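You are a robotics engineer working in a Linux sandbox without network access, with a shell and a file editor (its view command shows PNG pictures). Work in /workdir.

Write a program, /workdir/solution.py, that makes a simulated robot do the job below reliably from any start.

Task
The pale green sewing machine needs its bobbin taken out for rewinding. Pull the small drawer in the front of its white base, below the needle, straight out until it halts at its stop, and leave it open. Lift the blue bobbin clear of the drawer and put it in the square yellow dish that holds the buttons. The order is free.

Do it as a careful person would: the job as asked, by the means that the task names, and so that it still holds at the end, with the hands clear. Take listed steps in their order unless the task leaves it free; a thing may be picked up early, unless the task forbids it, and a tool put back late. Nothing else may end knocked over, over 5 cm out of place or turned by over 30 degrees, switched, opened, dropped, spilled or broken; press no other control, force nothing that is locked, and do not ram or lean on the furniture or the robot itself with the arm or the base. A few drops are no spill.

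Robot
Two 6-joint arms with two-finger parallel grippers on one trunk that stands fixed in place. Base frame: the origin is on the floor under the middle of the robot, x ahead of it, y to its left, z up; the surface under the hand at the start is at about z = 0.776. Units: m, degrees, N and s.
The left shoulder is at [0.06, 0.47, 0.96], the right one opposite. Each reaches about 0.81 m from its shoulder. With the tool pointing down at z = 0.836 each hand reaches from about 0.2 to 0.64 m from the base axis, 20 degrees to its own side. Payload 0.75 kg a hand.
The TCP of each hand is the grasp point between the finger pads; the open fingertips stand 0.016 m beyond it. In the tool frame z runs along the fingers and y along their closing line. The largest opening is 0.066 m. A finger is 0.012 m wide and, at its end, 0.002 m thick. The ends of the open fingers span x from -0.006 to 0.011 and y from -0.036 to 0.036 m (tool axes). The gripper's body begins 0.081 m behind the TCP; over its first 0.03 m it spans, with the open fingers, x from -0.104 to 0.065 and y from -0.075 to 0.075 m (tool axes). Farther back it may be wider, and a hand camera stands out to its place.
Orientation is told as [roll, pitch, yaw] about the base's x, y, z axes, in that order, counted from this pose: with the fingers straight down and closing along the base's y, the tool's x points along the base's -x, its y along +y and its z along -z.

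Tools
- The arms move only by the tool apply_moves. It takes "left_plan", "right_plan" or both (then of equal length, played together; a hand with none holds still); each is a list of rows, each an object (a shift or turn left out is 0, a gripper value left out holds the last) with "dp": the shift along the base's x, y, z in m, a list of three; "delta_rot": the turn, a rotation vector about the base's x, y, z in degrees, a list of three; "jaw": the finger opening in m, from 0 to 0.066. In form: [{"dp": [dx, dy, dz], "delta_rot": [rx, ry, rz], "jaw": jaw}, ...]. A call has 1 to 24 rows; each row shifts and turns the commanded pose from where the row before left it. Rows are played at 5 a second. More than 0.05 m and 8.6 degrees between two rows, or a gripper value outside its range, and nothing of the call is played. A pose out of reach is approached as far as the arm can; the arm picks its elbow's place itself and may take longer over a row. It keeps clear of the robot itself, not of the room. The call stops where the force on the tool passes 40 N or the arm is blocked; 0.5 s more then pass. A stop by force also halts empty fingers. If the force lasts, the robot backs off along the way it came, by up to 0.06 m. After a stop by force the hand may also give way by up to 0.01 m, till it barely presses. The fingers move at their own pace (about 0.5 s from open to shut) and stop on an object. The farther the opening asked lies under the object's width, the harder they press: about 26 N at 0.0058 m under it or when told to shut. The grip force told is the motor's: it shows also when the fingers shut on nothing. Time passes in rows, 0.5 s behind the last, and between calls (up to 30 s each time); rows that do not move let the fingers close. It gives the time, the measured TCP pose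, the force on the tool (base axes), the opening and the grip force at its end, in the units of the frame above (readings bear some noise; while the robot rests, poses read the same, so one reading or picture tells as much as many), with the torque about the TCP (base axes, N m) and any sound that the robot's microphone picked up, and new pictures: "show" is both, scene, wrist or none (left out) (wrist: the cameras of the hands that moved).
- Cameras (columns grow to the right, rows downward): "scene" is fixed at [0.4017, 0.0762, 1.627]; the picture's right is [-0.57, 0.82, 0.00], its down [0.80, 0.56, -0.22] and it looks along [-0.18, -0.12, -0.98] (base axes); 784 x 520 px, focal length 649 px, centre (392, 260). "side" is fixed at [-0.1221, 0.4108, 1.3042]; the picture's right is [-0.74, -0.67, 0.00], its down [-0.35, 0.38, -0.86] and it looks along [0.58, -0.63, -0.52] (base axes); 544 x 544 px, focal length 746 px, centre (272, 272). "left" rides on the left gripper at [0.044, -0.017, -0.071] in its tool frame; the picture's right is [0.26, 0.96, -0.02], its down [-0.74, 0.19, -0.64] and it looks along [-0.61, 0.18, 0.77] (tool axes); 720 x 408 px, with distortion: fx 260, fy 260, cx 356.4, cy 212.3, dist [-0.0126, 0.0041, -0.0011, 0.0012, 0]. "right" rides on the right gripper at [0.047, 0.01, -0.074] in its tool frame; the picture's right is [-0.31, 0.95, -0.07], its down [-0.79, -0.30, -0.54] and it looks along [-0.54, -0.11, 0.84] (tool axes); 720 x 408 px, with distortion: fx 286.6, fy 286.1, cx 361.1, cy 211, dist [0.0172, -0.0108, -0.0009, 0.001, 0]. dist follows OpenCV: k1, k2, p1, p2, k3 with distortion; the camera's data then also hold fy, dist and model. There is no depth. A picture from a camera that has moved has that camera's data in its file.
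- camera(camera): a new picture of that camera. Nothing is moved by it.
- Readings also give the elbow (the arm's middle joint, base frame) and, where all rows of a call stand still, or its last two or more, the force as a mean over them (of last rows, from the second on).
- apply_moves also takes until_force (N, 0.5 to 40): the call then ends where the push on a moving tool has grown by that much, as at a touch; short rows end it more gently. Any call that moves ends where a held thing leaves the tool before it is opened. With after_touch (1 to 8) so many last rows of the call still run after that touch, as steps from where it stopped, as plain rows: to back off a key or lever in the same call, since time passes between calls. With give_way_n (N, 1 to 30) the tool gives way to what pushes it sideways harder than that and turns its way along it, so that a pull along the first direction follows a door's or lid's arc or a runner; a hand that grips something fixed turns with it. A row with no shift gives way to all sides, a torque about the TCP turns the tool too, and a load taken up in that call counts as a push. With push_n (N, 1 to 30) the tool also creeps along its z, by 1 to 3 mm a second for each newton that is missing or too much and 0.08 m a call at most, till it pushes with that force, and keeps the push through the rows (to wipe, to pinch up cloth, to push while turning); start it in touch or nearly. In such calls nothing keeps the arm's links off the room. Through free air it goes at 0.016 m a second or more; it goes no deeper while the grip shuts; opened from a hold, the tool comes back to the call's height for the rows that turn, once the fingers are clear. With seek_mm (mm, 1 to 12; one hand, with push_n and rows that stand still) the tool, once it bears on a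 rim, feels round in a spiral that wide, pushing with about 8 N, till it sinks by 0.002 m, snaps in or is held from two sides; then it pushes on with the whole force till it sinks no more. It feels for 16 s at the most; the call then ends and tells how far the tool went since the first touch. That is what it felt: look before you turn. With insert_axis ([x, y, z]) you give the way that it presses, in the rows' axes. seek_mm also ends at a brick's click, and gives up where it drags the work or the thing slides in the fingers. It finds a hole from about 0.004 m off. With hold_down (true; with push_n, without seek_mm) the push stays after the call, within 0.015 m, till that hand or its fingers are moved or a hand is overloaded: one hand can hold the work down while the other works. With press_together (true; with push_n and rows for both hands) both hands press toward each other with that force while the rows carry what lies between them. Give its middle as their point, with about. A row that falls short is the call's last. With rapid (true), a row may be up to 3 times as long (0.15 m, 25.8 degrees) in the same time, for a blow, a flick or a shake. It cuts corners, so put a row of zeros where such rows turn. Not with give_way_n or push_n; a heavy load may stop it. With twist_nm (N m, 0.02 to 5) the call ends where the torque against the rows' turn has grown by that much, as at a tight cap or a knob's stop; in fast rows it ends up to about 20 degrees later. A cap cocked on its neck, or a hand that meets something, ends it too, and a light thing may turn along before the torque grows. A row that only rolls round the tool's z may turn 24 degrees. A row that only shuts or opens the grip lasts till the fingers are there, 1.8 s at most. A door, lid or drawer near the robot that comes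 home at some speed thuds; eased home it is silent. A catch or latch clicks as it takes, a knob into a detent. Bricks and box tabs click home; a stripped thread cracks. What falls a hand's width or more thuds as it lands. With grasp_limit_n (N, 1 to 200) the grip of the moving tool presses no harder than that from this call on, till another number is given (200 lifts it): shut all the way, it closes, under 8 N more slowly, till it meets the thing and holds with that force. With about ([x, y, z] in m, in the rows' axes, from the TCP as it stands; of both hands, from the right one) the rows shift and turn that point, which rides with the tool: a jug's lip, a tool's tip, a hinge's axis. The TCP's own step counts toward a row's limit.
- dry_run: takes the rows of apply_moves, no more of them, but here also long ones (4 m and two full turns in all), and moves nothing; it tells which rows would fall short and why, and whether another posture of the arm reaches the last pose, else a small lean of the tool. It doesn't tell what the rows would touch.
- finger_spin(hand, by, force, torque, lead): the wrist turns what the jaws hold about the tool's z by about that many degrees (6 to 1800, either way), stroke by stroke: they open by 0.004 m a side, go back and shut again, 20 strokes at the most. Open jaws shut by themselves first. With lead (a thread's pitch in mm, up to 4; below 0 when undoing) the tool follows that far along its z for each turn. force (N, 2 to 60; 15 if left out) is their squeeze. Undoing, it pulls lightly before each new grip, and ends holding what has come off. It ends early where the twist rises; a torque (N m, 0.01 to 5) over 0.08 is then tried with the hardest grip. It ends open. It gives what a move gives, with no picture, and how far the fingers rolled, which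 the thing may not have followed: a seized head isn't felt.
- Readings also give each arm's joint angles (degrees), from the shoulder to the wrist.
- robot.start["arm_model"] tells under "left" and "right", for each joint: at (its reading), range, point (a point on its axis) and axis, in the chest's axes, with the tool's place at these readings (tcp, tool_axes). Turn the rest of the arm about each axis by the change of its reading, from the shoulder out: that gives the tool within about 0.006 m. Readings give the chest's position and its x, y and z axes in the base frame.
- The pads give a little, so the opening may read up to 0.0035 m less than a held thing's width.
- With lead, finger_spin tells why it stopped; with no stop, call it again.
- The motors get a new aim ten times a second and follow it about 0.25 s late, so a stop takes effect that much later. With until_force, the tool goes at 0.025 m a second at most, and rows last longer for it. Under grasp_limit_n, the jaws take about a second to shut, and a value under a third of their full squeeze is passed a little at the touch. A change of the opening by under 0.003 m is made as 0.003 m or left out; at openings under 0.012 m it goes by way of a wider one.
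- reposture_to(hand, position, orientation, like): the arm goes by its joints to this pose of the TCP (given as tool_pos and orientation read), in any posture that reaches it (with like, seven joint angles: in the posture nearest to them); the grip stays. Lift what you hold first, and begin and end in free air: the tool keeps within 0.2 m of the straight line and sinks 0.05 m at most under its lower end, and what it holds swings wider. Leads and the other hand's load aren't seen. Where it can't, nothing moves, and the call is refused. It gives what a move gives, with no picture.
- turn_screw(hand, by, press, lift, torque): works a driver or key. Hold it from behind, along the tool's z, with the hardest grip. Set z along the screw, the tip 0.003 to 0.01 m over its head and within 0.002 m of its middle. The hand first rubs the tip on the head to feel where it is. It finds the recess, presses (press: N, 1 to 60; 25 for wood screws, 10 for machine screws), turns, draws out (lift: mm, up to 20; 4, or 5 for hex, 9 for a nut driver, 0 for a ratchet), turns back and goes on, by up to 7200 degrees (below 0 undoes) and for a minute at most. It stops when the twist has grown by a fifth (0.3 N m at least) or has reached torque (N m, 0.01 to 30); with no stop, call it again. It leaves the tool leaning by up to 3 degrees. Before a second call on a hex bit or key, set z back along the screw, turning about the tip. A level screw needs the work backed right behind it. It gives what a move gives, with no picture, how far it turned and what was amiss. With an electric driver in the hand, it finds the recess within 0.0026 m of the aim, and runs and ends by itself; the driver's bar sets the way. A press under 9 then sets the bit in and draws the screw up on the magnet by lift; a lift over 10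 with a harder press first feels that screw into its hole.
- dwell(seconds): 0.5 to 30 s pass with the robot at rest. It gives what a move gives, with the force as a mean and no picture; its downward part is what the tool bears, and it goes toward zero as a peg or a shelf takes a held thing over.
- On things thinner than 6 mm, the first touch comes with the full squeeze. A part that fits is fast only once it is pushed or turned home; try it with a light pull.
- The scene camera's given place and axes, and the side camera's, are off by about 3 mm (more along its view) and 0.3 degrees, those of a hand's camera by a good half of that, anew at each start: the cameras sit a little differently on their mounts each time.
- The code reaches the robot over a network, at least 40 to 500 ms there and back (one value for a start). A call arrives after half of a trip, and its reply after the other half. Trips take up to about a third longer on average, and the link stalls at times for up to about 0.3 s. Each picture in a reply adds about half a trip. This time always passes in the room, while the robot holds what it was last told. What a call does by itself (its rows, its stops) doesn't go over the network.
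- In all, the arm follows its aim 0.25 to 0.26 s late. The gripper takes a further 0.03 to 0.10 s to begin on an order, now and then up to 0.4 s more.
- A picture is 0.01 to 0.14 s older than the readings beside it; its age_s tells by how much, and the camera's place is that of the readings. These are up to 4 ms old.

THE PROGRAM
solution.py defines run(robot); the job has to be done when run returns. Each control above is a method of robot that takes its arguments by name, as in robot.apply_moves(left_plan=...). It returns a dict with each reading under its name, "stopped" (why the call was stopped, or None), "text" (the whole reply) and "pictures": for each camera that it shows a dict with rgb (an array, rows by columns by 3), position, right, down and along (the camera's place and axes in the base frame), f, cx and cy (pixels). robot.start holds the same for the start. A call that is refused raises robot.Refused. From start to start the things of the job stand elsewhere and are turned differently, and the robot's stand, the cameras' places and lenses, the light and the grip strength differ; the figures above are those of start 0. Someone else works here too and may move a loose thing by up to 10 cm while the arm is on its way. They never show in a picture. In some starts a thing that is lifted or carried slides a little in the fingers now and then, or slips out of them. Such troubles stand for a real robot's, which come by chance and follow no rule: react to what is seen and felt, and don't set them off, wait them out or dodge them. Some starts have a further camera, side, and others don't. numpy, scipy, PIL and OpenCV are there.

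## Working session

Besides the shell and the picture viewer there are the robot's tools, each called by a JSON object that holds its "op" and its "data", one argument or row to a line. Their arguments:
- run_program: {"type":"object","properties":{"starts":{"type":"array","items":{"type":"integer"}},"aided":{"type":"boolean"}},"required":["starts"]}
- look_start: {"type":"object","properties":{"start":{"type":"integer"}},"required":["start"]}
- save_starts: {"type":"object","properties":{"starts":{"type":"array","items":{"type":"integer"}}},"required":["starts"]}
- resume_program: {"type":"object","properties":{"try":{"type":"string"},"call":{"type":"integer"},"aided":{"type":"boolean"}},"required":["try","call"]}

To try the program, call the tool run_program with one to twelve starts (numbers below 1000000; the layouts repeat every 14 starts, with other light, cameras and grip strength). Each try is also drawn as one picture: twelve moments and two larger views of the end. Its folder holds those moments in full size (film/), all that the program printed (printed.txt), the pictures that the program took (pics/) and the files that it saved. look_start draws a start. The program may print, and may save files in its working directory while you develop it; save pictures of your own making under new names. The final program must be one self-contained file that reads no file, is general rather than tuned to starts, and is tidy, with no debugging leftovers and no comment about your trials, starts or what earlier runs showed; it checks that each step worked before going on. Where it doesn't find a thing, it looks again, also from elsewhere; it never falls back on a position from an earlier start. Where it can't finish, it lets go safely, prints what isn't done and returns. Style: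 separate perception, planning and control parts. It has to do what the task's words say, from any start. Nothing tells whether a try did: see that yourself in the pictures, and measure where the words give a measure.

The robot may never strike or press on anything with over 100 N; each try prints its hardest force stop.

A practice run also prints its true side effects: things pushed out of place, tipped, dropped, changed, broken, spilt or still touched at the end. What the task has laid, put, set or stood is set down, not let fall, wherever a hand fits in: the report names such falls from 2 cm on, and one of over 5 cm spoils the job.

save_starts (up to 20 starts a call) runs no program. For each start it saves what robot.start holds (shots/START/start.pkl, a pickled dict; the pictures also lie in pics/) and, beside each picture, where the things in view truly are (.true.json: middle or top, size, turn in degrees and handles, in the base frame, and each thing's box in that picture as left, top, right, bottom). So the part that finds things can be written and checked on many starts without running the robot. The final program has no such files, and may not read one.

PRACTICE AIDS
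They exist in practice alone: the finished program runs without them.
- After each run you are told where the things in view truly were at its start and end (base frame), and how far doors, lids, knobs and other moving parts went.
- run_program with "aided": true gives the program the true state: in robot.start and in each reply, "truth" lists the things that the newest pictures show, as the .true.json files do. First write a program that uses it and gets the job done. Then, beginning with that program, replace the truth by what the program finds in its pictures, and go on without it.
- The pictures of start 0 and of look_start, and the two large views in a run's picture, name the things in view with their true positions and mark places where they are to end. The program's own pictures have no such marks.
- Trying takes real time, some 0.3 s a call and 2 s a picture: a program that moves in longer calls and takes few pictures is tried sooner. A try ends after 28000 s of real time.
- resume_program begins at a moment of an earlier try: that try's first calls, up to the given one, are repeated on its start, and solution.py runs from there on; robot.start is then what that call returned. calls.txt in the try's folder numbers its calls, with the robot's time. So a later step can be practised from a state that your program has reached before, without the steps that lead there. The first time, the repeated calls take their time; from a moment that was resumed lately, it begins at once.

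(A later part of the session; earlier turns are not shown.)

```bash
cd /workdir/dev && cat src/00_head.py src/40_bobbin.py
```

```text
"""Opens the sewing machine's bobbin drawer and puts the blue bobbin into the button dish.

Parts: geometry and shapes, perception, planning, control, and the job itself.
Lengths are in metres and angles in radians. Unless named otherwise, places are in the
machine frame: its origin lies on the table under the middle of the drawer's opening,
x runs into the machine, y to the left and z up.
"""
import itertools
from dataclasses import dataclass

import cv2
import numpy as np
from scipy.spatial.transform import Rotation

MM = 1e-3
DEG = np.pi / 180
UP = np.array([0.0, 0.0, 1.0])
OUTWARD = np.array([-1.0, 0.0, 0.0])
POINTING_DOWN = np.diag([-1.0, 1.0, -1.0])


class Trouble(Exception):
    """A step did not work out; weight tells how much that counts toward giving up."""
    weight = 1


class Stopped(Trouble):
    """The robot broke off a move."""


class NotFound(Trouble):
    """A whole search came to nothing."""
    weight = 6


# --------------------------------------------------------------------------------------
# Geometry and shapes
# --------------------------------------------------------------------------------------

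def mm(*values):
    return np.array(values, float) * MM


def unit(v):
    return v / np.maximum(np.linalg.norm(v, axis=-1, keepdims=True), 1e-12)


def turn(vector):
    """Rotation matrix of a rotation vector."""
    return cv2.Rodrigues(np.asarray(vector, float))[0]


def turn_vector(matrix):
    return Rotation.from_matrix(matrix).as_rotvec()


def pose(position, rotation=None):
    result = np.eye(4)
    result[:3, 3] = position
    if rotation is not None:
        result[:3, :3] = rotation
    return result


def inverse(frame):
    return pose(-frame[:3, :3].T @ frame[:3, 3], frame[:3, :3].T)


def apply(frame, points):
    return np.asarray(points) @ frame[:3, :3].T + frame[:3, 3]


def shifted(frame, offset):
    return pose(frame[:3, 3] + offset, frame[:3, :3])


def nudged(frame, step):
    """The frame shifted by step[:3] and turned about its own origin by step[3:6]."""
    return pose(frame[:3, 3] + step[:3], turn(step[3:6]) @ frame[:3, :3])


def difference(to, start):
    """The step that nudges start into to."""
    return np.r_[to[:3, 3] - start[:3, 3], turn_vector(to[:3, :3] @ start[:3, :3].T)]


def grid(*axes):
    return np.stack(np.meshgrid(*axes, indexing="ij"), -1).reshape(-1, len(axes))


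def circle(count):
    angles = np.arange(count) * 2 * np.pi / count
    return np.c_[np.cos(angles), np.sin(angles), np.zeros(count)]


def box_distance(points, box):
    """Signed distance of points from a box given by its low and high corner."""
    beyond = np.maximum(box[0] - points, points - box[1])
    return np.linalg.norm(np.maximum(beyond, 0), axis=-1) + np.minimum(beyond.max(-1), 0)


def walls(outside, inside):
    """The four walls of an open box."""
    boxes = []
    for axis, end in itertools.product((0, 1), repeat=2):
        boxes.append(outside.copy())
        boxes[-1][1 - end, axis] = inside[end, axis]
    return boxes


def hidden(eye, points, boxes):
    """Whether one of the boxes stands between the eye and each point."""
    ray = eye - points
    ray = np.where(np.abs(ray) < 1e-9, 1e-9, ray)
    blocked = np.zeros(ray.shape[:-1], bool)
    for low, high in boxes:
        a, b = (low - points) / ray, (high - points) / ray
        enter, leave = np.minimum(a, b).max(-1), np.maximum(a, b).min(-1)
        blocked |= (enter < leave) & (leave > 0) & (enter < 1)
    return blocked


TABLE_HEIGHT = 0.776
WORK_AREA = mm((-240, -560), (240, 480))
BASE = mm((0, -334.5, 0), (190, 85.3, 59.5))
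COLUMN = mm((40, -332, 59), (162, -220, 245))
BEAM = mm((58, -332, 165), (142, 40, 258))
HEAD = mm((58, -35, 130), (138, 40, 258))
FITTINGS = [
    mm((38, -90, 175), (60, -60, 205)),       # tension knob
    mm((76, -12, 59), (122, 14, 132)),        # needle and presser foot
    mm((98, 12, 118), (124, 82, 132)),        # presser lever
    mm((20, -312, 80), (42, -228, 118)),      # start button and power switch
    mm((58, -362, 168), (144, -330, 252)),    # hand wheel
    mm((68, -290, 255), (142, 20, 305)),      # winder, spool ring and thread guide
]
MACHINE = [BASE, COLUMN, BEAM, HEAD]
BASE_ROUNDING = 2.0 * MM
MOUTH = mm((0, -31, 10), (0, 31, 46.9))

DRAWER_TRAVEL = 55 * MM
PLATE = mm((-4.3, -29.2, 10.3), (-1.1, 29.2, 44.5))
PLATE_ROUNDING = 0.8 * MM
HANDLE = mm((-26.4, -22.4, 21.7), (-4.3, 22.4, 26.6))
HANDLE_BEND = 10 * MM
TRAY = mm((-1.1, -27.2, 13), (65.5, 27.2, 22.7))
TRAY_INSIDE = mm((1.5, -24.7, 15.2), (63, 24.7, 22.7))
DRAWER_SPACE = mm((-80, -30, 10), (0, 30, 45))

BOBBIN_RADIUS = 9.6 * MM
BOBBIN_HEIGHT = 11.6 * MM
BUTTON_HEIGHT = 4 * MM
DISH_SIDE = 111 * MM
DISH_HEIGHT = 20 * MM
DISH_FLOOR = 3.5 * MM
DISH_WALL = 5 * MM

JAW_OPEN = 66 * MM
TIP = mm(3.7, 0, 15.6)
PAD = mm(3.4, 0, 10.1)
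TRUNK = mm((-300, -650, 0), (205, 650, 900))  # in the robot's base frame


def hand_hulls(jaw):
    """Corner points of the convex pieces of both fingers, in the tool frame."""
    def piece(side, *backs):
        return finger_points(side, jaw, *grid(mm(*backs), [0, 1], [0, 1]).T)
    return [hull for side in (-1, 1) for hull in
            (piece(side, 0, 62), np.vstack([finger_knuckle(side, jaw), piece(side, 62, 72)]))]


def drawn(box, extension):
    """A part of the drawer when that is pulled out by extension."""
    return box - [extension, 0, 0]


def finger_points(side, jaw, back, across, outward):
    """Points of one wedge-shaped finger in the tool frame.

    back is the distance from its end; across (0 to 1) runs over its width toward the
    camera, and outward (0 to 1) from its gripping face to its back.
    """
    back, across, outward = np.broadcast_arrays(back, across, outward)
    far, near = -1.14 * MM - 0.353 * back, 8.59 * MM + 0.205 * back
    inner, outer = -0.11 * MM + 0.096 * back, 2.15 * MM + 0.427 * back
    return np.stack([far + across * (near - far),
                     side * (jaw / 2 + inner + outward * (outer - inner)), TIP[2] - back], -1)


def finger_knuckle(side, jaw):
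    """Points on the round bulge at a finger's root, in the tool frame."""
    ring = circle(12)[:, [0, 2, 1]] * 10 * MM + mm(21, 0, -43)
    return np.vstack([ring + [0, side * (jaw / 2 + y), 0] for y in mm(4, 30)])


HAND_BLOCKS = [
    mm((-26, -66, -84), (28, 66, -50)),       # finger carriages
    mm((-36, -75, -111), (36, 75, -78)),      # rail
    mm((-114, -27, -150), (-20, 27, -81)),    # bracket on the far side
    mm((-38, -38, -225), (38, 38, -105)),     # wrist
]


# --------------------------------------------------------------------------------------
# Perception: the scene as a whole, and the bobbin in it
# --------------------------------------------------------------------------------------

@dataclass
class Scene:
    """What is known of the workplace; frame is the machine's in the robot's base frame."""
    frame: np.ndarray
    extension: float = 0.0
    dish: Dish = None

    def in_tray(self, points):
        low, high = drawn(TRAY, self.extension)[:, :2]
        return ((points[..., :2] > low) & (points[..., :2] < np.minimum(high, [0, 1]))).all(-1)

    def in_dish(self, points):
        return self.dish.holds(points) if self.dish else np.zeros(points.shape[:-1], bool)

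    def floor(self, points):
        """The height of what a thing at these places rests on."""
        return np.select([self.in_tray(points), self.in_dish(points)],
                         [TRAY_INSIDE[0, 2], DISH_FLOOR], 0.0)

    def drawer(self):
        """The boxes that make up the drawer's front and walls."""
        return [drawn(box, self.extension) for box in [PLATE] + walls(TRAY, TRAY_INSIDE)]

    def screens(self):
        """The boxes that block a view."""
        return MACHINE + self.drawer()

    def wall_distance(self, points):
        """How far the points are from the drawer's walls."""
        return np.min([box_distance(points, box) for box in self.drawer()], 0)

    def relief(self, points):
        """The height of whatever stands at these places."""
        solids = [(points, box) for box in [BASE, drawn(HANDLE, self.extension)] + self.drawer()]
        if self.dish:
            local = apply(inverse(self.dish.frame), points)
            solids += [(local, box) for box in self.dish.walls()]
        return np.max([self.floor(points)] + [
            box[1, 2] * (box_distance(places[..., :2], box[:, :2]) < 0) for places, box in solids], 0)


@dataclass
class Bobbin:
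    middle: np.ndarray
    axis: np.ndarray
    certainty: float = 0.0

    @property
    def upright(self):
        return self.axis[2] > 0.5


def masked_mean(values, mask):
    """Means over the last axis, which fade where the mask leaves less than half of it."""
    return (values * mask).mean(-1) / np.maximum(mask.mean(-1), 0.5)


def filled_mean(values, mask, filling):
    """Means over the last axis, with the filling in place of what the mask leaves out."""
    return np.where(mask, values, filling).mean(-1)


class Placings:
    """Places and axes that the bobbin might have, to be compared with a view."""

    FACE = UP * BOBBIN_HEIGHT / 2
    ARC = circle(20)[[-3, -2, -1, 0, 1, 2, 3]] * 8.8 * MM

    def __init__(self, view, scene, middles, axes):
        self.view, self.scene, self.middles = view, scene, middles
        sight = unit(view.eye - middles)
        self.facing = (sight * axes).sum(1)
        axes = axes * np.where(self.facing < 0, -1, 1)[:, None]
        sideways = unit(np.cross(axes, sight))
        self.frames = np.stack([np.cross(sideways, axes), sideways, axes], 1)

    def colours(self, points):
        colours, shown = self.view.colours(points)
        return colours, shown & ~hidden(self.view.eye, points, self.scene.screens())

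    def read(self, *local):
        """The colours at points whose x and z face the camera, and which of them are shown."""
        return self.colours(self.middles[:, None] + np.vstack(local) @ self.frames)

    def blue(self, *local, least=0.1):
        """How blue the view is at those points, from 0 to 1, and which of them are shown."""
        colours, shown = self.read(*local)
        return ramp(blueness(colours), least, least + 0.25), shown

    def thread(self):
        return masked_mean(*self.blue(*(self.ARC + self.FACE * share for share in (-0.6, 0, 0.5))))

    def clutter(self):
        """For placings on the bare table, the share of their surroundings that isn't wood."""
        behind = self.view.on_level(self.view.project(self.middles), 0)
        colours, shown = self.colours(behind[:, None] + circle(16) * 19 * MM)
        bare = ~self.scene.in_tray(self.middles) & ~self.scene.in_dish(self.middles)
        return bare * masked_mean(ramp(warmth(colours), 0.35, 0.2), shown)

    def lying_likeness(self):
        """Looks for a band of blue thread of just the bobbin's size."""
        ends = filled_mean(*self.blue(*(self.ARC[2:5] + self.FACE * end for end in (-1.05, 1.05))), 0.7)
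        sides = filled_mean(*self.blue(grid([0], mm(-12, 12), mm(-3, 0, 3))), 0.3)
        return self.thread() - 1.5 * ends - sides - 1.8 * self.clutter() - 0.25

    def standing_likeness(self, needs_thread):
        """Looks for a bored grey flange, and for the thread if that must show or is asked for."""
        bore, bore_shown = self.read(circle(6) * 1.6 * MM + self.FACE)
        collar, collar_shown = self.read(circle(16) * 4.2 * MM + self.FACE)
        flange, flange_shown = self.read(circle(12) * 7.8 * MM + self.FACE)
        depth = np.where(collar_shown, lightness(collar) - lightness(bore).mean(1, keepdims=True), 2)
        depth = depth.min(1) * bore_shown.all(1) * (collar_shown.mean(1) > 0.6)
        grey = masked_mean(ramp(np.abs(warmth(flange)), 0.5, 0.3), flange_shown)
        bored = grey * (0.15 + 0.85 * np.tanh(np.maximum(depth, 0) / 0.3))
        thread_pixels = (np.sqrt(1 - self.facing ** 2 + 1e-9) * BOBBIN_HEIGHT * self.view.focal[0]
                         / np.linalg.norm(self.view.eye - self.middles, axis=1))
        thread_weight = 1.0 if needs_thread else 0.6 * ramp(thread_pixels, 4, 12)
        stray = filled_mean(*self.blue(circle(12) * 13 * MM + self.FACE * 1.5, circle(4)[1::2] * 13 * MM,
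                                       self.ARC * 1.35 - self.FACE * 1.7, least=0.25), 0.0)
        return bored * (1 - thread_weight * ramp(self.thread(), 0.45, 0.05)) - 1.5 * stray


def centred_on_bore(view, bobbin):
    """The standing bobbin, moved to the middle of the dark spot on its flange."""
    offsets = grid(*[np.arange(-4.5, 4.6, 0.5) * MM] * 2, [BOBBIN_HEIGHT / 2])
    radius = np.linalg.norm(offsets[:, :2], axis=1)
    offsets, collar = offsets[radius < 4.6 * MM], radius[radius < 4.6 * MM] > 3.8 * MM
    middle = bobbin.middle
    for _ in range(3):
        light = lightness(view.colours(middle + offsets)[0])
        weight = np.maximum(0.6 * np.median(light[collar]) + 0.4 * light.min() - light, 1e-9)
        middle = middle + np.average(offsets, 0, weight) * [1, 1, 0]
    return Bobbin(middle, UP, bobbin.certainty)


def find_bobbin_near(view, scene, place, radius, needs_thread=False, leeway=2 * MM):
    """The likeliest bobbin, standing or lying, within the radius of a place, or None."""
    def best(centre, offsets, axes):
        middles = np.repeat(centre * [1, 1, 0] + grid(offsets, offsets, [0]), len(axes), 0)
        axes = np.tile(axes, (len(offsets) ** 2, 1))
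        middles[:, 2] = scene.floor(middles) + np.where(axes[:, 2], BOBBIN_HEIGHT / 2, BOBBIN_RADIUS)
        placings = Placings(view, scene, middles, axes)
        likeness = placings.standing_likeness(needs_thread) if axes[0, 2] else placings.lying_likeness()
        cramped = np.where(axes[:, 2], BOBBIN_RADIUS, BOBBIN_HEIGHT / 2) - scene.wall_distance(middles)
        likeness -= ramp(cramped, leeway, leeway + 3 * MM)
        top = likeness.argmax()
        as_good = ((likeness > likeness[top] - 0.03) & (axes @ axes[top] > 0.8)
                   & (np.linalg.norm(middles - middles[top], axis=1) < 4 * MM))
        return Bobbin(middles[as_good].mean(0), unit(axes[as_good].mean(0)), likeness[top])

    fine = np.arange(-2, 2.1, 0.5) * MM
    standing = best(place, np.arange(-radius, radius, 1.2 * MM), UP[None])
    standing = centred_on_bore(view, best(standing.middle, fine, UP[None]))
    lying = best(place, np.arange(-radius, radius, 2.5 * MM), circle(16)[:8])
    lying = best(lying.middle, fine, [turn(UP * a * DEG) @ lying.axis for a in range(-18, 19, 4)])
    found = surest([standing, lying])
    return found if found.certainty > 0.35 else None


def suspect_bobbins(view, scene):
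    """What may be the bobbin among the blue patches of its size in the view, likeliest first."""
    unshown = np.pad(view.free[1:-1, 1:-1], 1) < 0.99
    _, _, stats, centres = cv2.connectedComponentsWithStats(
        np.uint8((blueness(view.rgb) > 0.3) | unshown))
    places = view.on_level(centres[1:], BOBBIN_HEIGHT / 2)
    sizes = np.sqrt(stats[1:, cv2.CC_STAT_AREA]) * np.linalg.norm(view.eye - places, axis=1)
    found = [find_bobbin_near(view, scene, place, 14 * MM, needs_thread=True)
             for place, size in zip(places, sizes / view.focal[0])
             if 3 * MM < size < 24 * MM and box_distance(place[:2], WORK_AREA) < 0]
    return sorted(filter(None, found), key=lambda bobbin: -bobbin.certainty)
```

```bash
cd /workdir/dev && cat src/60_plan.py
```

```text
@dataclass
class Grip:
    """A tool pose at which to shut the fingers, from which opening, and on what width.

    With no width it is a rake: the shut fingers rest on a thing to draw it along.
    """
    tool: np.ndarray
    jaw: float
    width: float
    merit: float


@dataclass
class Sighting:
    """Points for a hand camera to look at, from about this far and this slant off the vertical."""
    points: np.ndarray
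    distance: float
    slant: float
    finger_height: float = 55 * MM


class Terrain:
    """The heights of things around a place, onto which fingers can be lowered."""

    CELL = 0.5 * MM
    MARGINS = mm(0.5, 2, 3.5)

    def __init__(self, scene, place):
        steps = np.arange(-200, 201) * self.CELL
        self.corner = place[:2] + steps[0]
        places = place + grid(steps, steps, [0])
        relief = scene.relief(places)
        heights = relief + np.where(relief > scene.floor(places), 1.2 * MM, 0.7 * MM)
        heights = np.float32(heights.reshape(len(steps), -1))
        self.layers = [cv2.dilate(heights, np.ones((size, size)))
                       for size in 2 * np.int32(np.round(self.MARGINS / self.CELL)) + 1]

    def rests(self, tools, cloud):
        """For each of the margins, the poses lowered until the cloud of tool points bears on it."""
        points = carried(tools, cloud)
        cells = np.int32(np.round((points[..., :2] - self.corner) / self.CELL))
        cells = tuple(np.moveaxis(np.clip(cells, 0, len(self.layers[0]) - 1), -1, 0))
        rests = np.array([tools] * len(self.layers))
        rests[..., 2, 3] -= [(points[..., 2] - layer[cells]).min(1) for layer in self.layers]
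        return rests


def bite(tools, bobbin, width):
    """Over what length the worse placed finger would bear on the bobbin at each pose."""
    by_its_rims = width > BOBBIN_HEIGHT
    line = np.outer(np.linspace(-0.48, 0.48, 24) * BOBBIN_HEIGHT, bobbin.axis if by_its_rims else UP)
    lengths = []
    for side in (-1, 1):
        touch = bobbin.middle + side * width / 2 * unit(tools[:, :3, 1] * [1, 1, 0])
        x, _, z = np.moveaxis(((touch - tools[:, :3, 3])[:, None] + line) @ tools[:, :3, :3], -1, 0)
        far, near = (finger_points(side, width, TIP[2] - z, edge, 0)[..., 0] for edge in (0, 1))
        covered = ramp(TIP[2] - z, 0, 0.3 * MM) * ramp(np.minimum(x - far, near - x), 0, 3 * MM)
        lengths.append(covered.mean(1) * BOBBIN_HEIGHT)
    return np.min(lengths, 0)


def shutting_cloud(jaw, width):
    """The open fingers, and the way that their ends take as they shut."""
    return np.vstack([finger_cloud(jaw)] + [finger_ends(w) for w in np.linspace(width, jaw, 5)])


class Planner:
    """Chooses poses and ways for one hand that it can reach without touching anything.

    Merits are counted like millimetres of clearance.
    """

    RAKE_MERIT = -23
    DETOURS = grid(mm(0, 15, -15, -25, -40, -90), mm(0, -25, -50, 50), mm(0, 8, 16, 25, 70, 130))

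    def __init__(self, kinematics, bearing, mount, scene):
        self.kinematics, self.bearing, self.mount, self.scene = kinematics, bearing, mount, scene
        self.body = body_cloud(mount)

    def strain(self, tools):
        """Zero for poses that the arm takes with ease, infinite for those it can't take."""
        joints, stretch = self.kinematics.solve(self.bearing.read(tools))
        able = (stretch < 0.98) & self.kinematics.within_limits(joints, 8 * DEG)
        cost = 7 * ramp(stretch, 0.9, 0.98) ** 2 + 5 * ramp(joints[:, 4], 30 * DEG, 12 * DEG)
        return np.where(able & (joints[:, 4] > 12 * DEG), cost, np.inf)

    def gap(self, tools, cloud, handle=True):
        """The clearance between a cloud of tool points and what stands on the table."""
        drawer = self.scene.drawer() + [drawn(HANDLE, self.scene.extension)] * handle
        gap = gap_to(MACHINE + FITTINGS + drawer, tools, cloud)
        dish = self.scene.dish
        if dish:
            gap = np.minimum(gap, gap_to(dish.walls(), inverse(dish.frame) @ tools, cloud))
        return gap

    def body_gap(self, tools):
        """The clearance of the hand behind its fingers, also from the trunk.

        Close to the table, where unknown things may stand, the clearance counts as small.
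        """
        lowest = carried(tools, self.body)[..., 2].min(1)
        return np.min([self.gap(tools, self.body),
                       np.interp(lowest, mm(0, 15, 42, 55, 115), mm(0, 5, 6.5, 15, 30)),
                       gap_to([TRUNK], self.bearing.read(tools), self.body) - 10 * MM], 0)

    def unseen(self, eyes, points):
        """For each eye, the share of the points that the machine hides from it."""
        return hidden(eyes[:, None], points, self.scene.screens()).mean(1)

    def shortlist(self, tools, merit, offsets):
        """The best of the poses, with their merits, that the arm also takes at these offsets."""
        merit = merit - np.max([self.strain(pose(offset) @ tools) for offset in offsets], 0)
        order = np.argsort(-merit)[:np.clip(np.isfinite(merit).sum(), 1, 1200)]
        return tools[order], merit[order]

    def choose(self, tools, merit, offsets):
        """The best pose at whose offsets the hand has room, or None, and its merit."""
        room = np.min([self.body_gap(pose(offset) @ tools) for offset in offsets], 0)
        merit = np.where(room > 5 * MM, merit - 6 * ramp(room, 15 * MM, 5 * MM), -np.inf)
        return (tools[merit.argmax()] if np.isfinite(merit.max()) else None), merit.max()

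    def handle_grip(self, by_its_bar):
        """A grip across the handle's two legs, or a firmer one with a finger behind its bar."""
        handle = drawn(HANDLE, self.scene.extension)
        if by_its_bar:
            width, jaw = 5 * MM, 17 * MM
            rotations, (_, pitch, roll) = attitudes([-90, 90], range(-50, 51, 5), range(-24, 25, 3))
            tools = placed(rotations, PAD, [handle[0, 0] + width / 2, 0, 23 * MM])
            merit = -0.03 * np.abs(pitch) - 0.1 * np.abs(roll)
        else:
            width, jaw = 2 * handle[1, 1], 62 * MM
            rotations, (_, pitch, roll) = attitudes([0], range(20, 56, 5), range(-15, 16, 3))
            tools = placed(rotations, TIP - mm(5, 0, 0), [handle[1, 0] - 6 * MM, 0, 20 * MM])
            merit = -0.1 * np.abs(pitch - 30) - 0.4 * np.abs(roll)
        offsets = [UP * 0, UP * 20 * MM, OUTWARD * (DRAWER_TRAVEL - self.scene.extension + 15 * MM)]
        tools, merit = self.shortlist(tools, merit, offsets)
        merit += np.minimum(self.gap(tools, finger_cloud(jaw), handle=False) / MM - 5, 0)
        tool, merit = self.choose(tools, merit, offsets)
        return Grip(tool, jaw, width, merit)

    def bobbin_grip(self, bobbin, tool):
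        """The grip that gets most of the bobbin between the fingers, with least turn from tool."""
        if bobbin.upright:
            ways = [(np.arange(-180, 180, 7.5), 2 * BOBBIN_RADIUS)]
        else:
            along = np.degrees(np.arctan2(bobbin.axis[1], bobbin.axis[0]))
            headings = grid([along, along + 180], [-10, 0, 10]).sum(1)
            ways = [(headings, 2 * BOBBIN_RADIUS), (headings + 90, BOBBIN_HEIGHT)]
        terrain = Terrain(self.scene, bobbin.middle)
        grip = max((self.grip_at(bobbin, tool, terrain, PAD + [aside, 0, 0], *way)
                    for way in ways for aside in mm(0, -2, 2, -4.5, 4.5)), key=lambda g: g.merit)
        if grip.tool is not None:
            self.widen(grip, terrain)
        if grip.merit > self.RAKE_MERIT or self.scene.in_dish(bobbin.middle):
            return grip
        return max(grip, self.rake(bobbin, tool), key=lambda g: g.merit)

    def grip_at(self, bobbin, tool, terrain, pad, headings, width):
        """The best grip that has this point of the fingers over the bobbin's middle."""
        rotations, (_, pitch, roll) = attitudes(headings, range(-45, 46, 5), range(-12, 13, 4))
        tools = placed(rotations, pad, bobbin.middle)
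        eyes = (raised(tools, 25 * MM) @ self.mount)[:, :3, 3]
        blind = self.unseen(eyes, bobbin.middle + circle(4) * 6 * MM + UP * 5 * MM)
        merit = -((pitch / 30) ** 2 + (roll / 8) ** 2 + ((pad - PAD)[0] / (2.2 * MM)) ** 2
                  + 6 * blind + 0.5 * turn_angles(tools, tool) + self.dish_strain(rotations))
        if not bobbin.upright:
            # To be stood up later, it must be held by its rims with the hand pitched far over.
            merit -= 9 * ramp(np.abs(pitch - 5), 27, 0) if width > BOBBIN_HEIGHT else 14
        offsets = [UP * 0, UP * 50 * MM]
        tools, merit = self.shortlist(tools, merit, offsets)
        jaw = width + 7 * MM
        rests = terrain.rests(tools, shutting_cloud(jaw, width))
        bites = np.array([bite(rest, bobbin, width) for rest in rests]) / MM
        merit += np.interp(bites, [0, 2.5, 4, 7, 11], [-24, -12, -9, -2, 0]).mean(0)
        tool, merit = self.choose(rests[0], np.where(bites[0] > 0.5, merit, -np.inf), offsets)
        return Grip(tool, jaw, width, merit)

    def widen(self, grip, terrain):
        """Opens the grip further, as long as it gets as deep and no finger passes the tray's wall."""
        in_tray = self.scene.in_tray(apply(grip.tool, PAD))
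        for jaw in grip.jaw + np.arange(2, 13, 2) * MM:
            rest = terrain.rests(grip.tool[None], shutting_cloud(jaw, grip.width))[-1, 0]
            astride = self.scene.in_tray(apply(grip.tool, finger_ends(jaw))) != in_tray
            if astride.any() or rest[2, 3] > grip.tool[2, 3] + 0.5 * MM:
                break
            grip.jaw = jaw

    def seat(self, grip, bobbin):
        """The shift that takes the bobbin to where in the tray the fingers can get deepest."""
        places = grid(np.arange(-42, -15) * MM, [0], bobbin.middle[2:])
        tools = placed(np.array([grip.tool[:3, :3]] * len(places)), PAD, places)
        rests = Terrain(self.scene, bobbin.middle).rests(tools, finger_cloud(grip.width + 7 * MM))
        cost = rests[..., 2, 3].mean(0) / MM + np.minimum(self.strain(tools), 20)
        return places[cost < cost.min() + 0.5].mean(0) - bobbin.middle

    def way_out(self, bobbin):
        """The shift that takes the bobbin over its floor to the roomiest place near by."""
        def blocked(points):
            return (self.scene.relief(bobbin.middle + points) != self.scene.floor(bobbin.middle)).mean(1)

        shifts = grid(*[np.arange(-24, 25, 4) * MM] * 2, [0])
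        ways = shifts[:, None] * np.linspace(0.1, 1, 16)[:, None]
        cost = blocked(shifts[:, None] + shifts) + 9 * blocked(ways) + np.linalg.norm(shifts, axis=1)
        return shifts[cost.argmin()]

    def rake(self, bobbin, tool):
        """Where to rest the shut fingers on a bobbin that has to be drawn out of a corner."""
        shift = self.way_out(bobbin)
        top = bobbin.middle + UP * (BOBBIN_HEIGHT / 2 if bobbin.upright else BOBBIN_RADIUS)
        rotations, (_, pitch, roll) = attitudes(range(-180, 180, 15), range(-45, 46, 5), range(-24, 25, 8))
        tools = placed(rotations, TIP, top - 2 * MM * unit(shift))
        blind = self.unseen((raised(tools, 25 * MM) @ self.mount)[:, :3, 3], top + circle(4) * 5 * MM)
        offsets = [UP * 0, shift, UP * 50 * MM]
        tools, merit = self.shortlist(
            tools, -(pitch / 40) ** 2 - (roll / 24) ** 2 - 6 * blind - 0.3 * turn_angles(tools, tool), offsets)
        room = np.min([self.gap(pose(offset) @ tools, finger_cloud(0)) for offset in offsets], 0) / MM
        tool, merit = self.choose(tools, merit + np.where(room > 0, np.minimum(room - 5, 0), -np.inf), offsets)
        return Grip(tool, 0.0, 0.0, self.RAKE_MERIT + 0.2 * merit)

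    def dish_strain(self, rotations):
        """A cost for grips whose lean would not do for reaching the dish."""
        if not self.scene.dish:
            return 0.0
        lean = np.arccos(np.clip(-rotations[:, 2, 2], -1, 1)) + 16 * DEG
        kinematics = self.kinematics
        arm = apply(self.scene.frame, self.scene.dish.middle + UP * 50 * MM) - kinematics.shoulder
        hand = np.linalg.norm(PAD - kinematics.wrist_in_tool)
        reach = np.hypot(np.hypot(*arm[:2]) - hand * np.sin(lean), arm[2] + hand * np.cos(lean))
        return np.maximum(reach / (kinematics.upper + kinematics.lower) - 0.9, 0) * 100

    def release_pose(self, tool, held, place):
        """The pose that stands the held bobbin (given in the tool frame) on a place, or None.

        Tilted by up to about 50 degrees it settles on its flange; beyond that it is laid down.
        """
        rotations, _ = attitudes(range(-180, 180, 10), range(-45, 46, 5), range(-24, 25, 4))
        tilt = np.arccos(np.minimum(np.abs(rotations @ held.axis)[:, 2], 1))
        depth = np.cos(tilt) * BOBBIN_HEIGHT / 2 + np.sin(tilt) * BOBBIN_RADIUS
        tools = placed(rotations, held.middle, place + np.outer(depth, UP))
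        merit = (-turn_angles(tools, tool) / (40 * DEG)
                 - np.interp(tilt / DEG, [0, 15, 40, 50, 60, 90], [0, 5, 8, 16, 32, 22]))
        merit[carried(tools, finger_ends(20 * MM))[..., 2].min(1) < place[2] - 3 * MM] = -np.inf
        offsets = [UP * 0, UP * 45 * MM]
        tools, merit = self.shortlist(tools, merit, offsets)
        room = self.gap(tools, finger_cloud(30 * MM)) / MM
        return self.choose(tools, merit + np.where(room > 0, np.minimum(room - 8, 0), -np.inf),
                           offsets)[0]

    def stopovers(self):
        """Free places on the table between dish and drawer, the nearest to the dish first."""
        places = np.linspace([-60 * MM, self.scene.dish.middle[1], 0], [-60 * MM, 0, 0], 16)
        around = places[:, None] + grid(*[np.arange(-26, 27, 2) * MM] * 2, [0])
        return places[self.scene.relief(around).max(1) == 0]

    def viewpoint(self, tool, sighting, earlier=()):
        """A pose from which the camera has that sighting, away from earlier eyes; or None."""
        rotations, _ = attitudes(range(-180, 180, 15), range(-50, 51, 10), range(-30, 31, 15))
        sight = unit(TIP - mm(8, 0, 0) - self.mount[:3, 3])
        tools = placed(rotations, self.mount[:3, 3] + sighting.distance * sight,
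                       sighting.points.mean(0))
        eyes = (tools @ self.mount)[:, :3, 3]
        slant = np.arccos(np.clip(-(rotations @ sight)[:, 2], -1, 1))
        merit = (-np.abs(slant - sighting.slant) / (8 * DEG) - 2 * turn_angles(tools, tool)
                 - 20 * self.unseen(eyes, sighting.points))
        for eye in earlier:
            merit -= 8 * ramp(np.linalg.norm(eyes - eye, axis=1), 0.5 * sighting.distance, 0)
        lowest = carried(tools, finger_ends(JAW_OPEN))[..., 2].min(1)
        merit[lowest < sighting.finger_height] = -np.inf
        tools, merit = self.shortlist(tools, merit, [UP * 0])
        merit[self.gap(tools, finger_cloud(JAW_OPEN)) < 14 * MM] = -np.inf
        return self.choose(tools, merit, [UP * 0])[0]

    def line(self, start, goal, shares):
        """Poses along a straight line, turning as the joints would."""
        first, last = self.kinematics.solve(self.bearing.read(np.array([start, goal])))[0]
        tools = np.array([self.bearing.true(self.kinematics.forward(first + share * (last - first)))
                          for share in shares])
        return placed(tools[:, :3, :3], PAD,
                      np.outer(1 - shares, apply(start, PAD)) + np.outer(shares, apply(goal, PAD)))

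    def route(self, start, goal, cloud, climb_cost):
        """The corners of a short and roomy way between two poses in free air, or None."""
        def room(tools):
            return np.minimum(self.gap(tools, cloud), self.body_gap(tools))

        def lengths(tools):
            return np.linalg.norm(np.diff(carried(np.array(tools), PAD[None])[:, 0], axis=0), axis=1)

        def tightness(corners):
            tools = np.vstack([self.line(a, b, np.linspace(0, 1, 25))
                               for a, b in zip(corners, corners[1:])])
            joints, stretch = self.kinematics.solve(self.bearing.read(tools))
            if (stretch.max() > 0.99 or not self.kinematics.within_limits(joints, 3 * DEG).all()
                    or np.abs(np.diff(joints, axis=0)).max() > 25 * DEG):
                return np.inf
            gaps = room(tools)
            if gaps.min() < min(gaps[0] - MM, gaps[-1] - MM, 9 * MM):
                return np.inf
            return 4 * lengths(tools) @ ramp(gaps[1:], 14 * MM, 2 * MM) ** 2

        halfway = self.line(start, goal, np.array([0.5]))[0]
        ways = [(0.0, [start, goal])]
        for detour in self.DETOURS:
            for vias in ([halfway], [goal], [start], [start, goal]):
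                corners = [start] + [shifted(via, detour) for via in vias] + [goal]
                ways.append((lengths(corners).sum() + climb_cost * detour[2], corners))
        best, least = None, np.inf
        for cost, corners in sorted(ways, key=lambda way: way[0]):
            if cost > least - 5 * MM:
                break
            cost = max(cost, lengths(corners).sum()) + tightness(corners)
            if cost < least:
                best, least = corners[1:], cost
        return best
```

```bash
cd /workdir/dev && cat src/70_arm.py; cat hook_drop.py corner.py lg.sh sum.sh; ls /workdir /workdir/dev
```

```text
# --------------------------------------------------------------------------------------
# Control
# --------------------------------------------------------------------------------------

class Arm:
    """Drives one arm by its motor readings, making up for the friction in its joints."""

    # How far each joint's command must lead it to turn it down (row 0) or up (row 1), how
    # much that may differ, and how it grows with the lever on which the arm's weight hangs.
    LEAD = np.radians([[-0.2, -0.7, -0.6, -0.2, -0.25, -0.2], [0.2, 0.3, 0.1, 0.2, 0.15, 0.2]])
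    LEAD_SPREAD = np.radians([0.15, 0.7, 0.5, 0.25, 0.3, 0.25])
    LEAD_PER_LEVER = np.radians([[0, -5.2, 0, 0, 0, 0], [0, -1.8, 0, 0, 0, 0]])

    def __init__(self, robot, name):
        self.robot, self.name = robot, name
        self.kinematics = Kinematics(robot.start, name)
        self.learnt = np.zeros((2, 6))
        self.note(robot.start)
        self.command = self.tool

    def note(self, reply):
        angles = Rotation.from_euler("xyz", reply[self.name + "_orientation"], degrees=True)
        self.tool = pose(reply[self.name + "_tool_pos"], angles.as_matrix() @ POINTING_DOWN)
        self.joints = self.joints_for(self.tool)
        self.jaw = reply[self.name + "_gripper_width"]

    def joints_for(self, tool):
        return self.kinematics.solve(tool[None])[0][0]

    def hulls(self):
        """Corner points of convex shapes that cover the arm and its hand, in the base frame."""
        cube = grid(*[[-1, 1]] * 3)
        shoulder, elbow, wrist = (place + cube * size for place, size in
                                  zip(self.kinematics.skeleton(self.joints), mm(60, 50, 35)))
        blocks = [grid(*block.T) for block in HAND_BLOCKS] + hand_hulls(self.jaw)
        return [np.vstack([shoulder, elbow]), np.vstack([elbow, wrist])] + [
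            apply(self.tool, (block[:, None] + cube * 6 * MM).reshape(-1, 3)) for block in blocks]

    def _call(self, control, **arguments):
        try:
            reply = control(**arguments)
        except self.robot.Refused as refusal:
            raise Trouble(f"a move was refused: {refusal}") from None
        self.note(reply)
        if reply["stopped"]:
            self.command = self.tool
            raise Stopped(reply["stopped"])

    def reposture(self, tool):
        """Goes by the joints to a pose, which is then exactly the robot's commanded one."""
        angles = Rotation.from_matrix(tool[:3, :3] @ POINTING_DOWN).as_euler("xyz", degrees=True)
        self._call(self.robot.reposture_to, hand=self.name, position=tool[:3, 3].tolist(),
                   orientation=angles.tolist(),
                   like=np.insert(np.degrees(self.joints_for(tool)), 2, 0).tolist())
        self.command = tool

    def send(self, commands, jaw=None, **options):
        """Plays commanded tool poses, one a row."""
        for first in range(0, len(commands), 24):
            batch = commands[first:first + 24]
            steps = [difference(to, start) for start, to in zip([self.command] + batch, batch)]
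            grip = {} if jaw is None else {"jaw": float(np.clip(jaw, 0, JAW_OPEN))}
            rows = [{"dp": step[:3].tolist(), "delta_rot": np.degrees(step[3:]).tolist(), **grip}
                    for step in steps]
            self._call(self.robot.apply_moves, **{self.name + "_plan": rows}, **options)
            self.command = batch[-1]

    def leads(self, joints):
        shoulder, elbow, wrist = self.kinematics.skeleton(joints)
        lever = np.linalg.norm(((elbow + wrist) / 2 - shoulder)[:2])
        return np.sort(self.LEAD + self.learnt + lever * self.LEAD_PER_LEVER, 0)

    def follow(self, path, jaw=None, free=True):
        """Goes along joint angles, one set a row. In free air it learns the joints' friction."""
        start = self.joints
        lead = self.joints_for(self.command) - start
        path, last = np.vstack([start, path]), len(path)
        commands = []
        for row in np.minimum(np.arange(last + 4), last):
            ahead = path[min(row + 2, last)] - path[max(row - 2, 0)]
            down, up = self.leads(path[row])
            share = 0.6 * ramp(np.abs(ahead), 0.01 * DEG, 0.08 * DEG)
            lead = np.clip(lead + share * (np.where(ahead > 0, up, down) - lead), down, up)
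            commands.append(self.kinematics.forward(path[row] + lead))
        self.send(commands + commands[-1:], jaw)
        off = self.kinematics.forward(path[-1])[:3, 3] - self.tool[:3, 3]
        if free and np.linalg.norm(off) < 8 * MM:
            lag = self.joints_for(self.command) - self.joints
            slid = (self.joints - start) * np.sign(ahead) > 0.2 * DEG
            stuck = (path[-1] - self.joints) * np.sign(ahead) > 0.08 * DEG
            telling = np.array([ahead < -0.08 * DEG, ahead > 0.08 * DEG]) & (slid | stuck)
            self.learnt = np.clip(self.learnt + 0.3 * telling * (lag - self.leads(self.joints)),
                                  -self.LEAD_SPREAD, self.LEAD_SPREAD)

    def turn_command(self, change):
        """Gently adds these angles to the joints' commands."""
        start = self.joints_for(self.command)
        self.send([self.kinematics.forward(start + share * change) for share in (0.5, 0.85, 1, 1)])

    def urge(self, offset, rows=2):
        """Shifts the command alone, which presses the harder the less the hand can follow."""
        self.send([shifted(self.command, offset * min(row / (rows - 1), 1))
                   for row in range(1, rows + 1)])

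    def slacken(self):
        """Stops pushing: brings each joint's command to the middle of its friction."""
        self.turn_command(self.joints + self.leads(self.joints).mean(0)
                          - self.joints_for(self.command))

    def open_by(self, more):
        self.send([self.command] * 3, self.jaw + more)

    def shut(self, force=200):
        """Shuts the fingers, with at most that force; gives the width of what they hold."""
        self.send([self.command] * 4, 0.0, grasp_limit_n=force)
        return self.jaw


class Hand:
    """One hand, steered in the machine frame with the help of its camera."""

    def __init__(self, arm, mount, scene):
        self.arm, self.mount, self.scene = arm, mount, scene
        self.bearing = Bearing(arm.kinematics, scene.frame)
        self.planner = Planner(arm.kinematics, self.bearing, mount, scene)
        self.last_fix = None
        self.load = None

    @property
    def tool(self):
        return self.bearing.true(self.arm.tool)

    @property
    def place(self):
        return apply(self.tool, PAD)

    @property
    def tip_height(self):
        return apply(self.tool, finger_ends(self.arm.jaw))[:, 2].min()

    def picture(self):
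        view = View(take_picture(self.arm.robot, self.arm.name), self.tool @ self.mount)
        for hull in hand_hulls(self.arm.jaw):
            view.mask_out(hull, self.mount)
        if self.load:
            view.mask_out(self.load.middle + grid(*[mm(-11, 11)] * 3), self.mount)
        return view

    def take_bearings(self, view, drawer_moved=False):
        """Learns the hand's true pose and the drawer's extension, if the view shows the drawer."""
        shift, twist = 15 * MM, 4 * DEG
        if self.last_fix is not None:
            step = difference(self.tool, self.last_fix)
            doubt = min(0.2 + 2 * np.linalg.norm(step[:3]) + 0.3 * np.linalg.norm(step[3:]), 0.8)
            shift, twist = doubt * shift, doubt * twist
        if drawer_moved:
            extension = register(view, np.linspace(0, DRAWER_TRAVEL, 7), (shift, twist, 4 * MM))
        else:
            extension = register(view, [self.scene.extension], (shift, twist, 1 * MM))
        if extension is None:
            return False
        self.scene.extension = max(extension, 0.0)
        self.bearing.fix(view.frame @ inverse(self.mount), self.arm.tool)
        self.last_fix = self.tool
        return True

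    def miss(self, goal):
        """How far the finger pads are from where the goal pose has them."""
        return self.place - apply(goal, PAD)

    def go(self, goal, pace=6 * MM, jaw=None, free=True):
        """Moves straight to a pose, by at most about pace a row, easing in at the end."""
        kinematics = self.arm.kinematics
        ends, stretch = kinematics.solve(self.bearing.read(goal[None]))
        if stretch[0] > 0.995 or not kinematics.within_limits(ends[0], DEG):
            raise Trouble("a pose is out of reach")
        rows = 2 + int(max(np.linalg.norm(self.miss(goal)) / pace,
                           np.linalg.norm(ends[0] - self.arm.joints) / (3.5 * DEG)))
        tools = self.planner.line(self.tool, goal, np.sin(np.arange(1, rows + 1) / rows * np.pi / 2))
        self.arm.follow(kinematics.solve(self.bearing.read(tools))[0], jaw, free)
        if free and np.linalg.norm(self.miss(goal)) > 14 * MM:
            raise Trouble("the hand was held up")

    def settle(self, goal, tolerance=1.2 * MM):
        """Goes to a pose in free air and corrects until it is reached."""
        for _ in range(4):
            if np.linalg.norm(self.miss(goal) * [1, 1, 0.5]) < tolerance:
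                return
            self.go(goal)

    def descend(self, goal):
        """Comes down to a pose exactly, by stopping short of it and creeping the rest."""
        self.go(raised(goal, 3.5 * MM), 3 * MM, free=False)
        joints = self.arm.joints_for(self.bearing.read(goal))
        for _ in range(5):
            height = self.miss(goal)[2]
            if height < 0.5 * MM:
                return
            self.arm.turn_command((joints - self.arm.joints) * min(0.85, 3 * MM / height))

    def travel(self, goal, jaw=None):
        """Moves between places in free air, around whatever is in the way; low, if loaded."""
        if goal is None:
            raise Trouble("no clear pose is in reach")
        if self.load:
            jaw, extra = None, self.load.middle + grid(*[mm(-7, 7)] * 3)
        else:
            extra = finger_cloud(jaw or self.arm.jaw)
        corners = self.planner.route(self.tool, goal, np.vstack([finger_cloud(self.arm.jaw), extra]),
                                     climb_cost=8 if self.load else 0)
        if corners is None:
            raise Trouble("no clear way was found")
        for corner in corners:
            self.go(corner, (10 if self.load else 15) * MM, jaw)

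    def rise(self, height):
        """Lifts the hand straight up until its fingertips are that high above the table."""
        if self.tip_height < height - 2 * MM:
            self.go(raised(self.tool, height - self.tip_height), free=False)

    def feel_along(self, step, expected, most):
        """Urges the hand on, step by step, until it halts; True if it did.

        Well short of the expected pose it takes a firmer halt.
        """
        halts = 0
        for _ in range(most):
            before = self.tool
            self.arm.urge(step)
            halts = halts + 1 if self.miss(before) @ step < 0.35 * step @ step else 0
            if halts >= (2 if self.miss(expected) @ step > -2.5 * step @ step else 5):
                return True
        return False

    def touch_down(self, expected):
        """Lowers the hand until it, or its load, rests on something near the expected pose."""
        self.go(raised(expected, 7 * MM), 4 * MM, free=False)
        if not self.feel_along(-UP * 2.5 * MM, expected, 16):
            raise Trouble("nothing was felt under the hand")
        self.arm.slacken()


def take_picture(robot, camera):
    return robot.camera(camera=camera)["pictures"][camera]

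# dev only: the first carry lets the bobbin go part of the way to the dish
_deliver=Job.deliver_bobbin
def deliver_bobbin(j):
    if not _ST.get('laid'):
        _ST['laid']=True; h=j.crew.hand; k=int(abs(j.crew.robot.start['left_tool_pos'][0])*1e4)%3
        h.go(shifted(h.tool,(mm(-17,(-40,-37,-42)[k],0)-h.place)*[1,1,0]))
        h.arm.open_by(8*MM); h.arm.shut(); raise Trouble('test drop')
    _deliver(j)
Job.deliver_bobbin=deliver_bobbin
"""corner.py RUN:START from to : patches round the true bobbin, with the finding"""
from rv import *; from ds import patch
def cases(d,a=0,b=9999):
    R,V=load(d); M=R['M']; iM=inverse(M)
    for v in V:
        l=v.l
        if not a<=l['n']<=b or l['hand'][0] not in 'lr': continue
        T={t['name']:t for t in R['rec'][l['n']-1][2]['truth'] if 'centre' in t}
        if 'fitted bobbin' not in T: continue
        p=apply(iM,T['fitted bobbin']['centre']); S=Scene(M,l['e'],l['dish'] and Dish(*l['dish']))
        if v.shows(v.project(p[None]))[0] and np.linalg.norm(v.eye-p)<.26: yield v,S,p,T['fitted bobbin'].get('tilt') or 0
if __name__=='__main__':
    ims=[];lab=[]
    for a in sys.argv[1:]:
        d,f,t=a.split(',')
        for v,S,p,tilt in list(cases(d,int(f),int(t)))[:20]:
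            b=find_bobbin_near(v,S,p,.012,True); b2=find_bobbin_near(v,S,p,.012,False,.008)
            ims.append(patch(v,p,.028,160)); lab.append('%d%s %s %s'%(v.l['n'],'' if np.allclose(v.frame,v.l['exp']) else '*',*[x and '%s%.0f'%('ul'[not x.upright],x.certainty*100) or '-' for x in(b,b2)]))
    mont(ims,10,'/workdir/dev/a.png',1,lab)
#!/bin/bash
# lg.sh RUN START from to : log lines for calls from..to
awk -v a=$3 -v b=$4 '$1+0>=a && $1+0<=b && $1 ~ /^[0-9]+$/' /workdir/runs/$1_start$2/log.txt | grep -v "handle_grip\|logerr\|bite 0.0" | sed 's/ tilt 0//; s/-0\.0/0/g; s/ jaw / j/; s/contact/c/; s/bearings True/B/; s/TRUE/T/; s/  */ /g' | cut -c1-140
#!/bin/bash
# sum.sh RUN : one line of steps per start, plus anything odd
for d in /workdir/runs/$1_start*; do echo "${d##*start}: $(grep '==' $d/log.txt | awk '{printf "%s%s ", substr($3,1,4), $1}') $(grep cpu $d/log.txt | awk '{print "cpu",$3}')"; grep '>>\|!!\|logerr' $d/log.txt | grep -v "Done:" | cut -c1-170 | head -${2:-8}; done
/workdir:
dev
log.txt
pics
runs
shots
solution.py
start0

/workdir/dev:
a.png
b.png
ba.py
ba2.py
blue.pkl
build.sh
col.py
corner.py
crop.py
ds.py
ed.py
exp.py
fing.py
fr.py
fr2.py
fr3.py
hook_drop.py
hook_lie.py
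hook_mix.py
job_data.py
job_t1.py
kin.py
lag.pkl
lag.py
lagfit.py
lay.py
lg.sh
mk_blue.py
mk_set.py
mont.py
ov.py
ov2.py
ov3.py
rec.py
rv.py
set.pkl
sol.py
src
sum.sh
t_blue.py
t_bob.py
t_bob2.py
t_bob3.py
t_dcol.py
t_dish.py
t_dish2.py
t_loc.py
t_plan.py
t_reg.py
t_tray.py
tmp.py
tmp2.py
tr.py
v1.py
zoom.py
```

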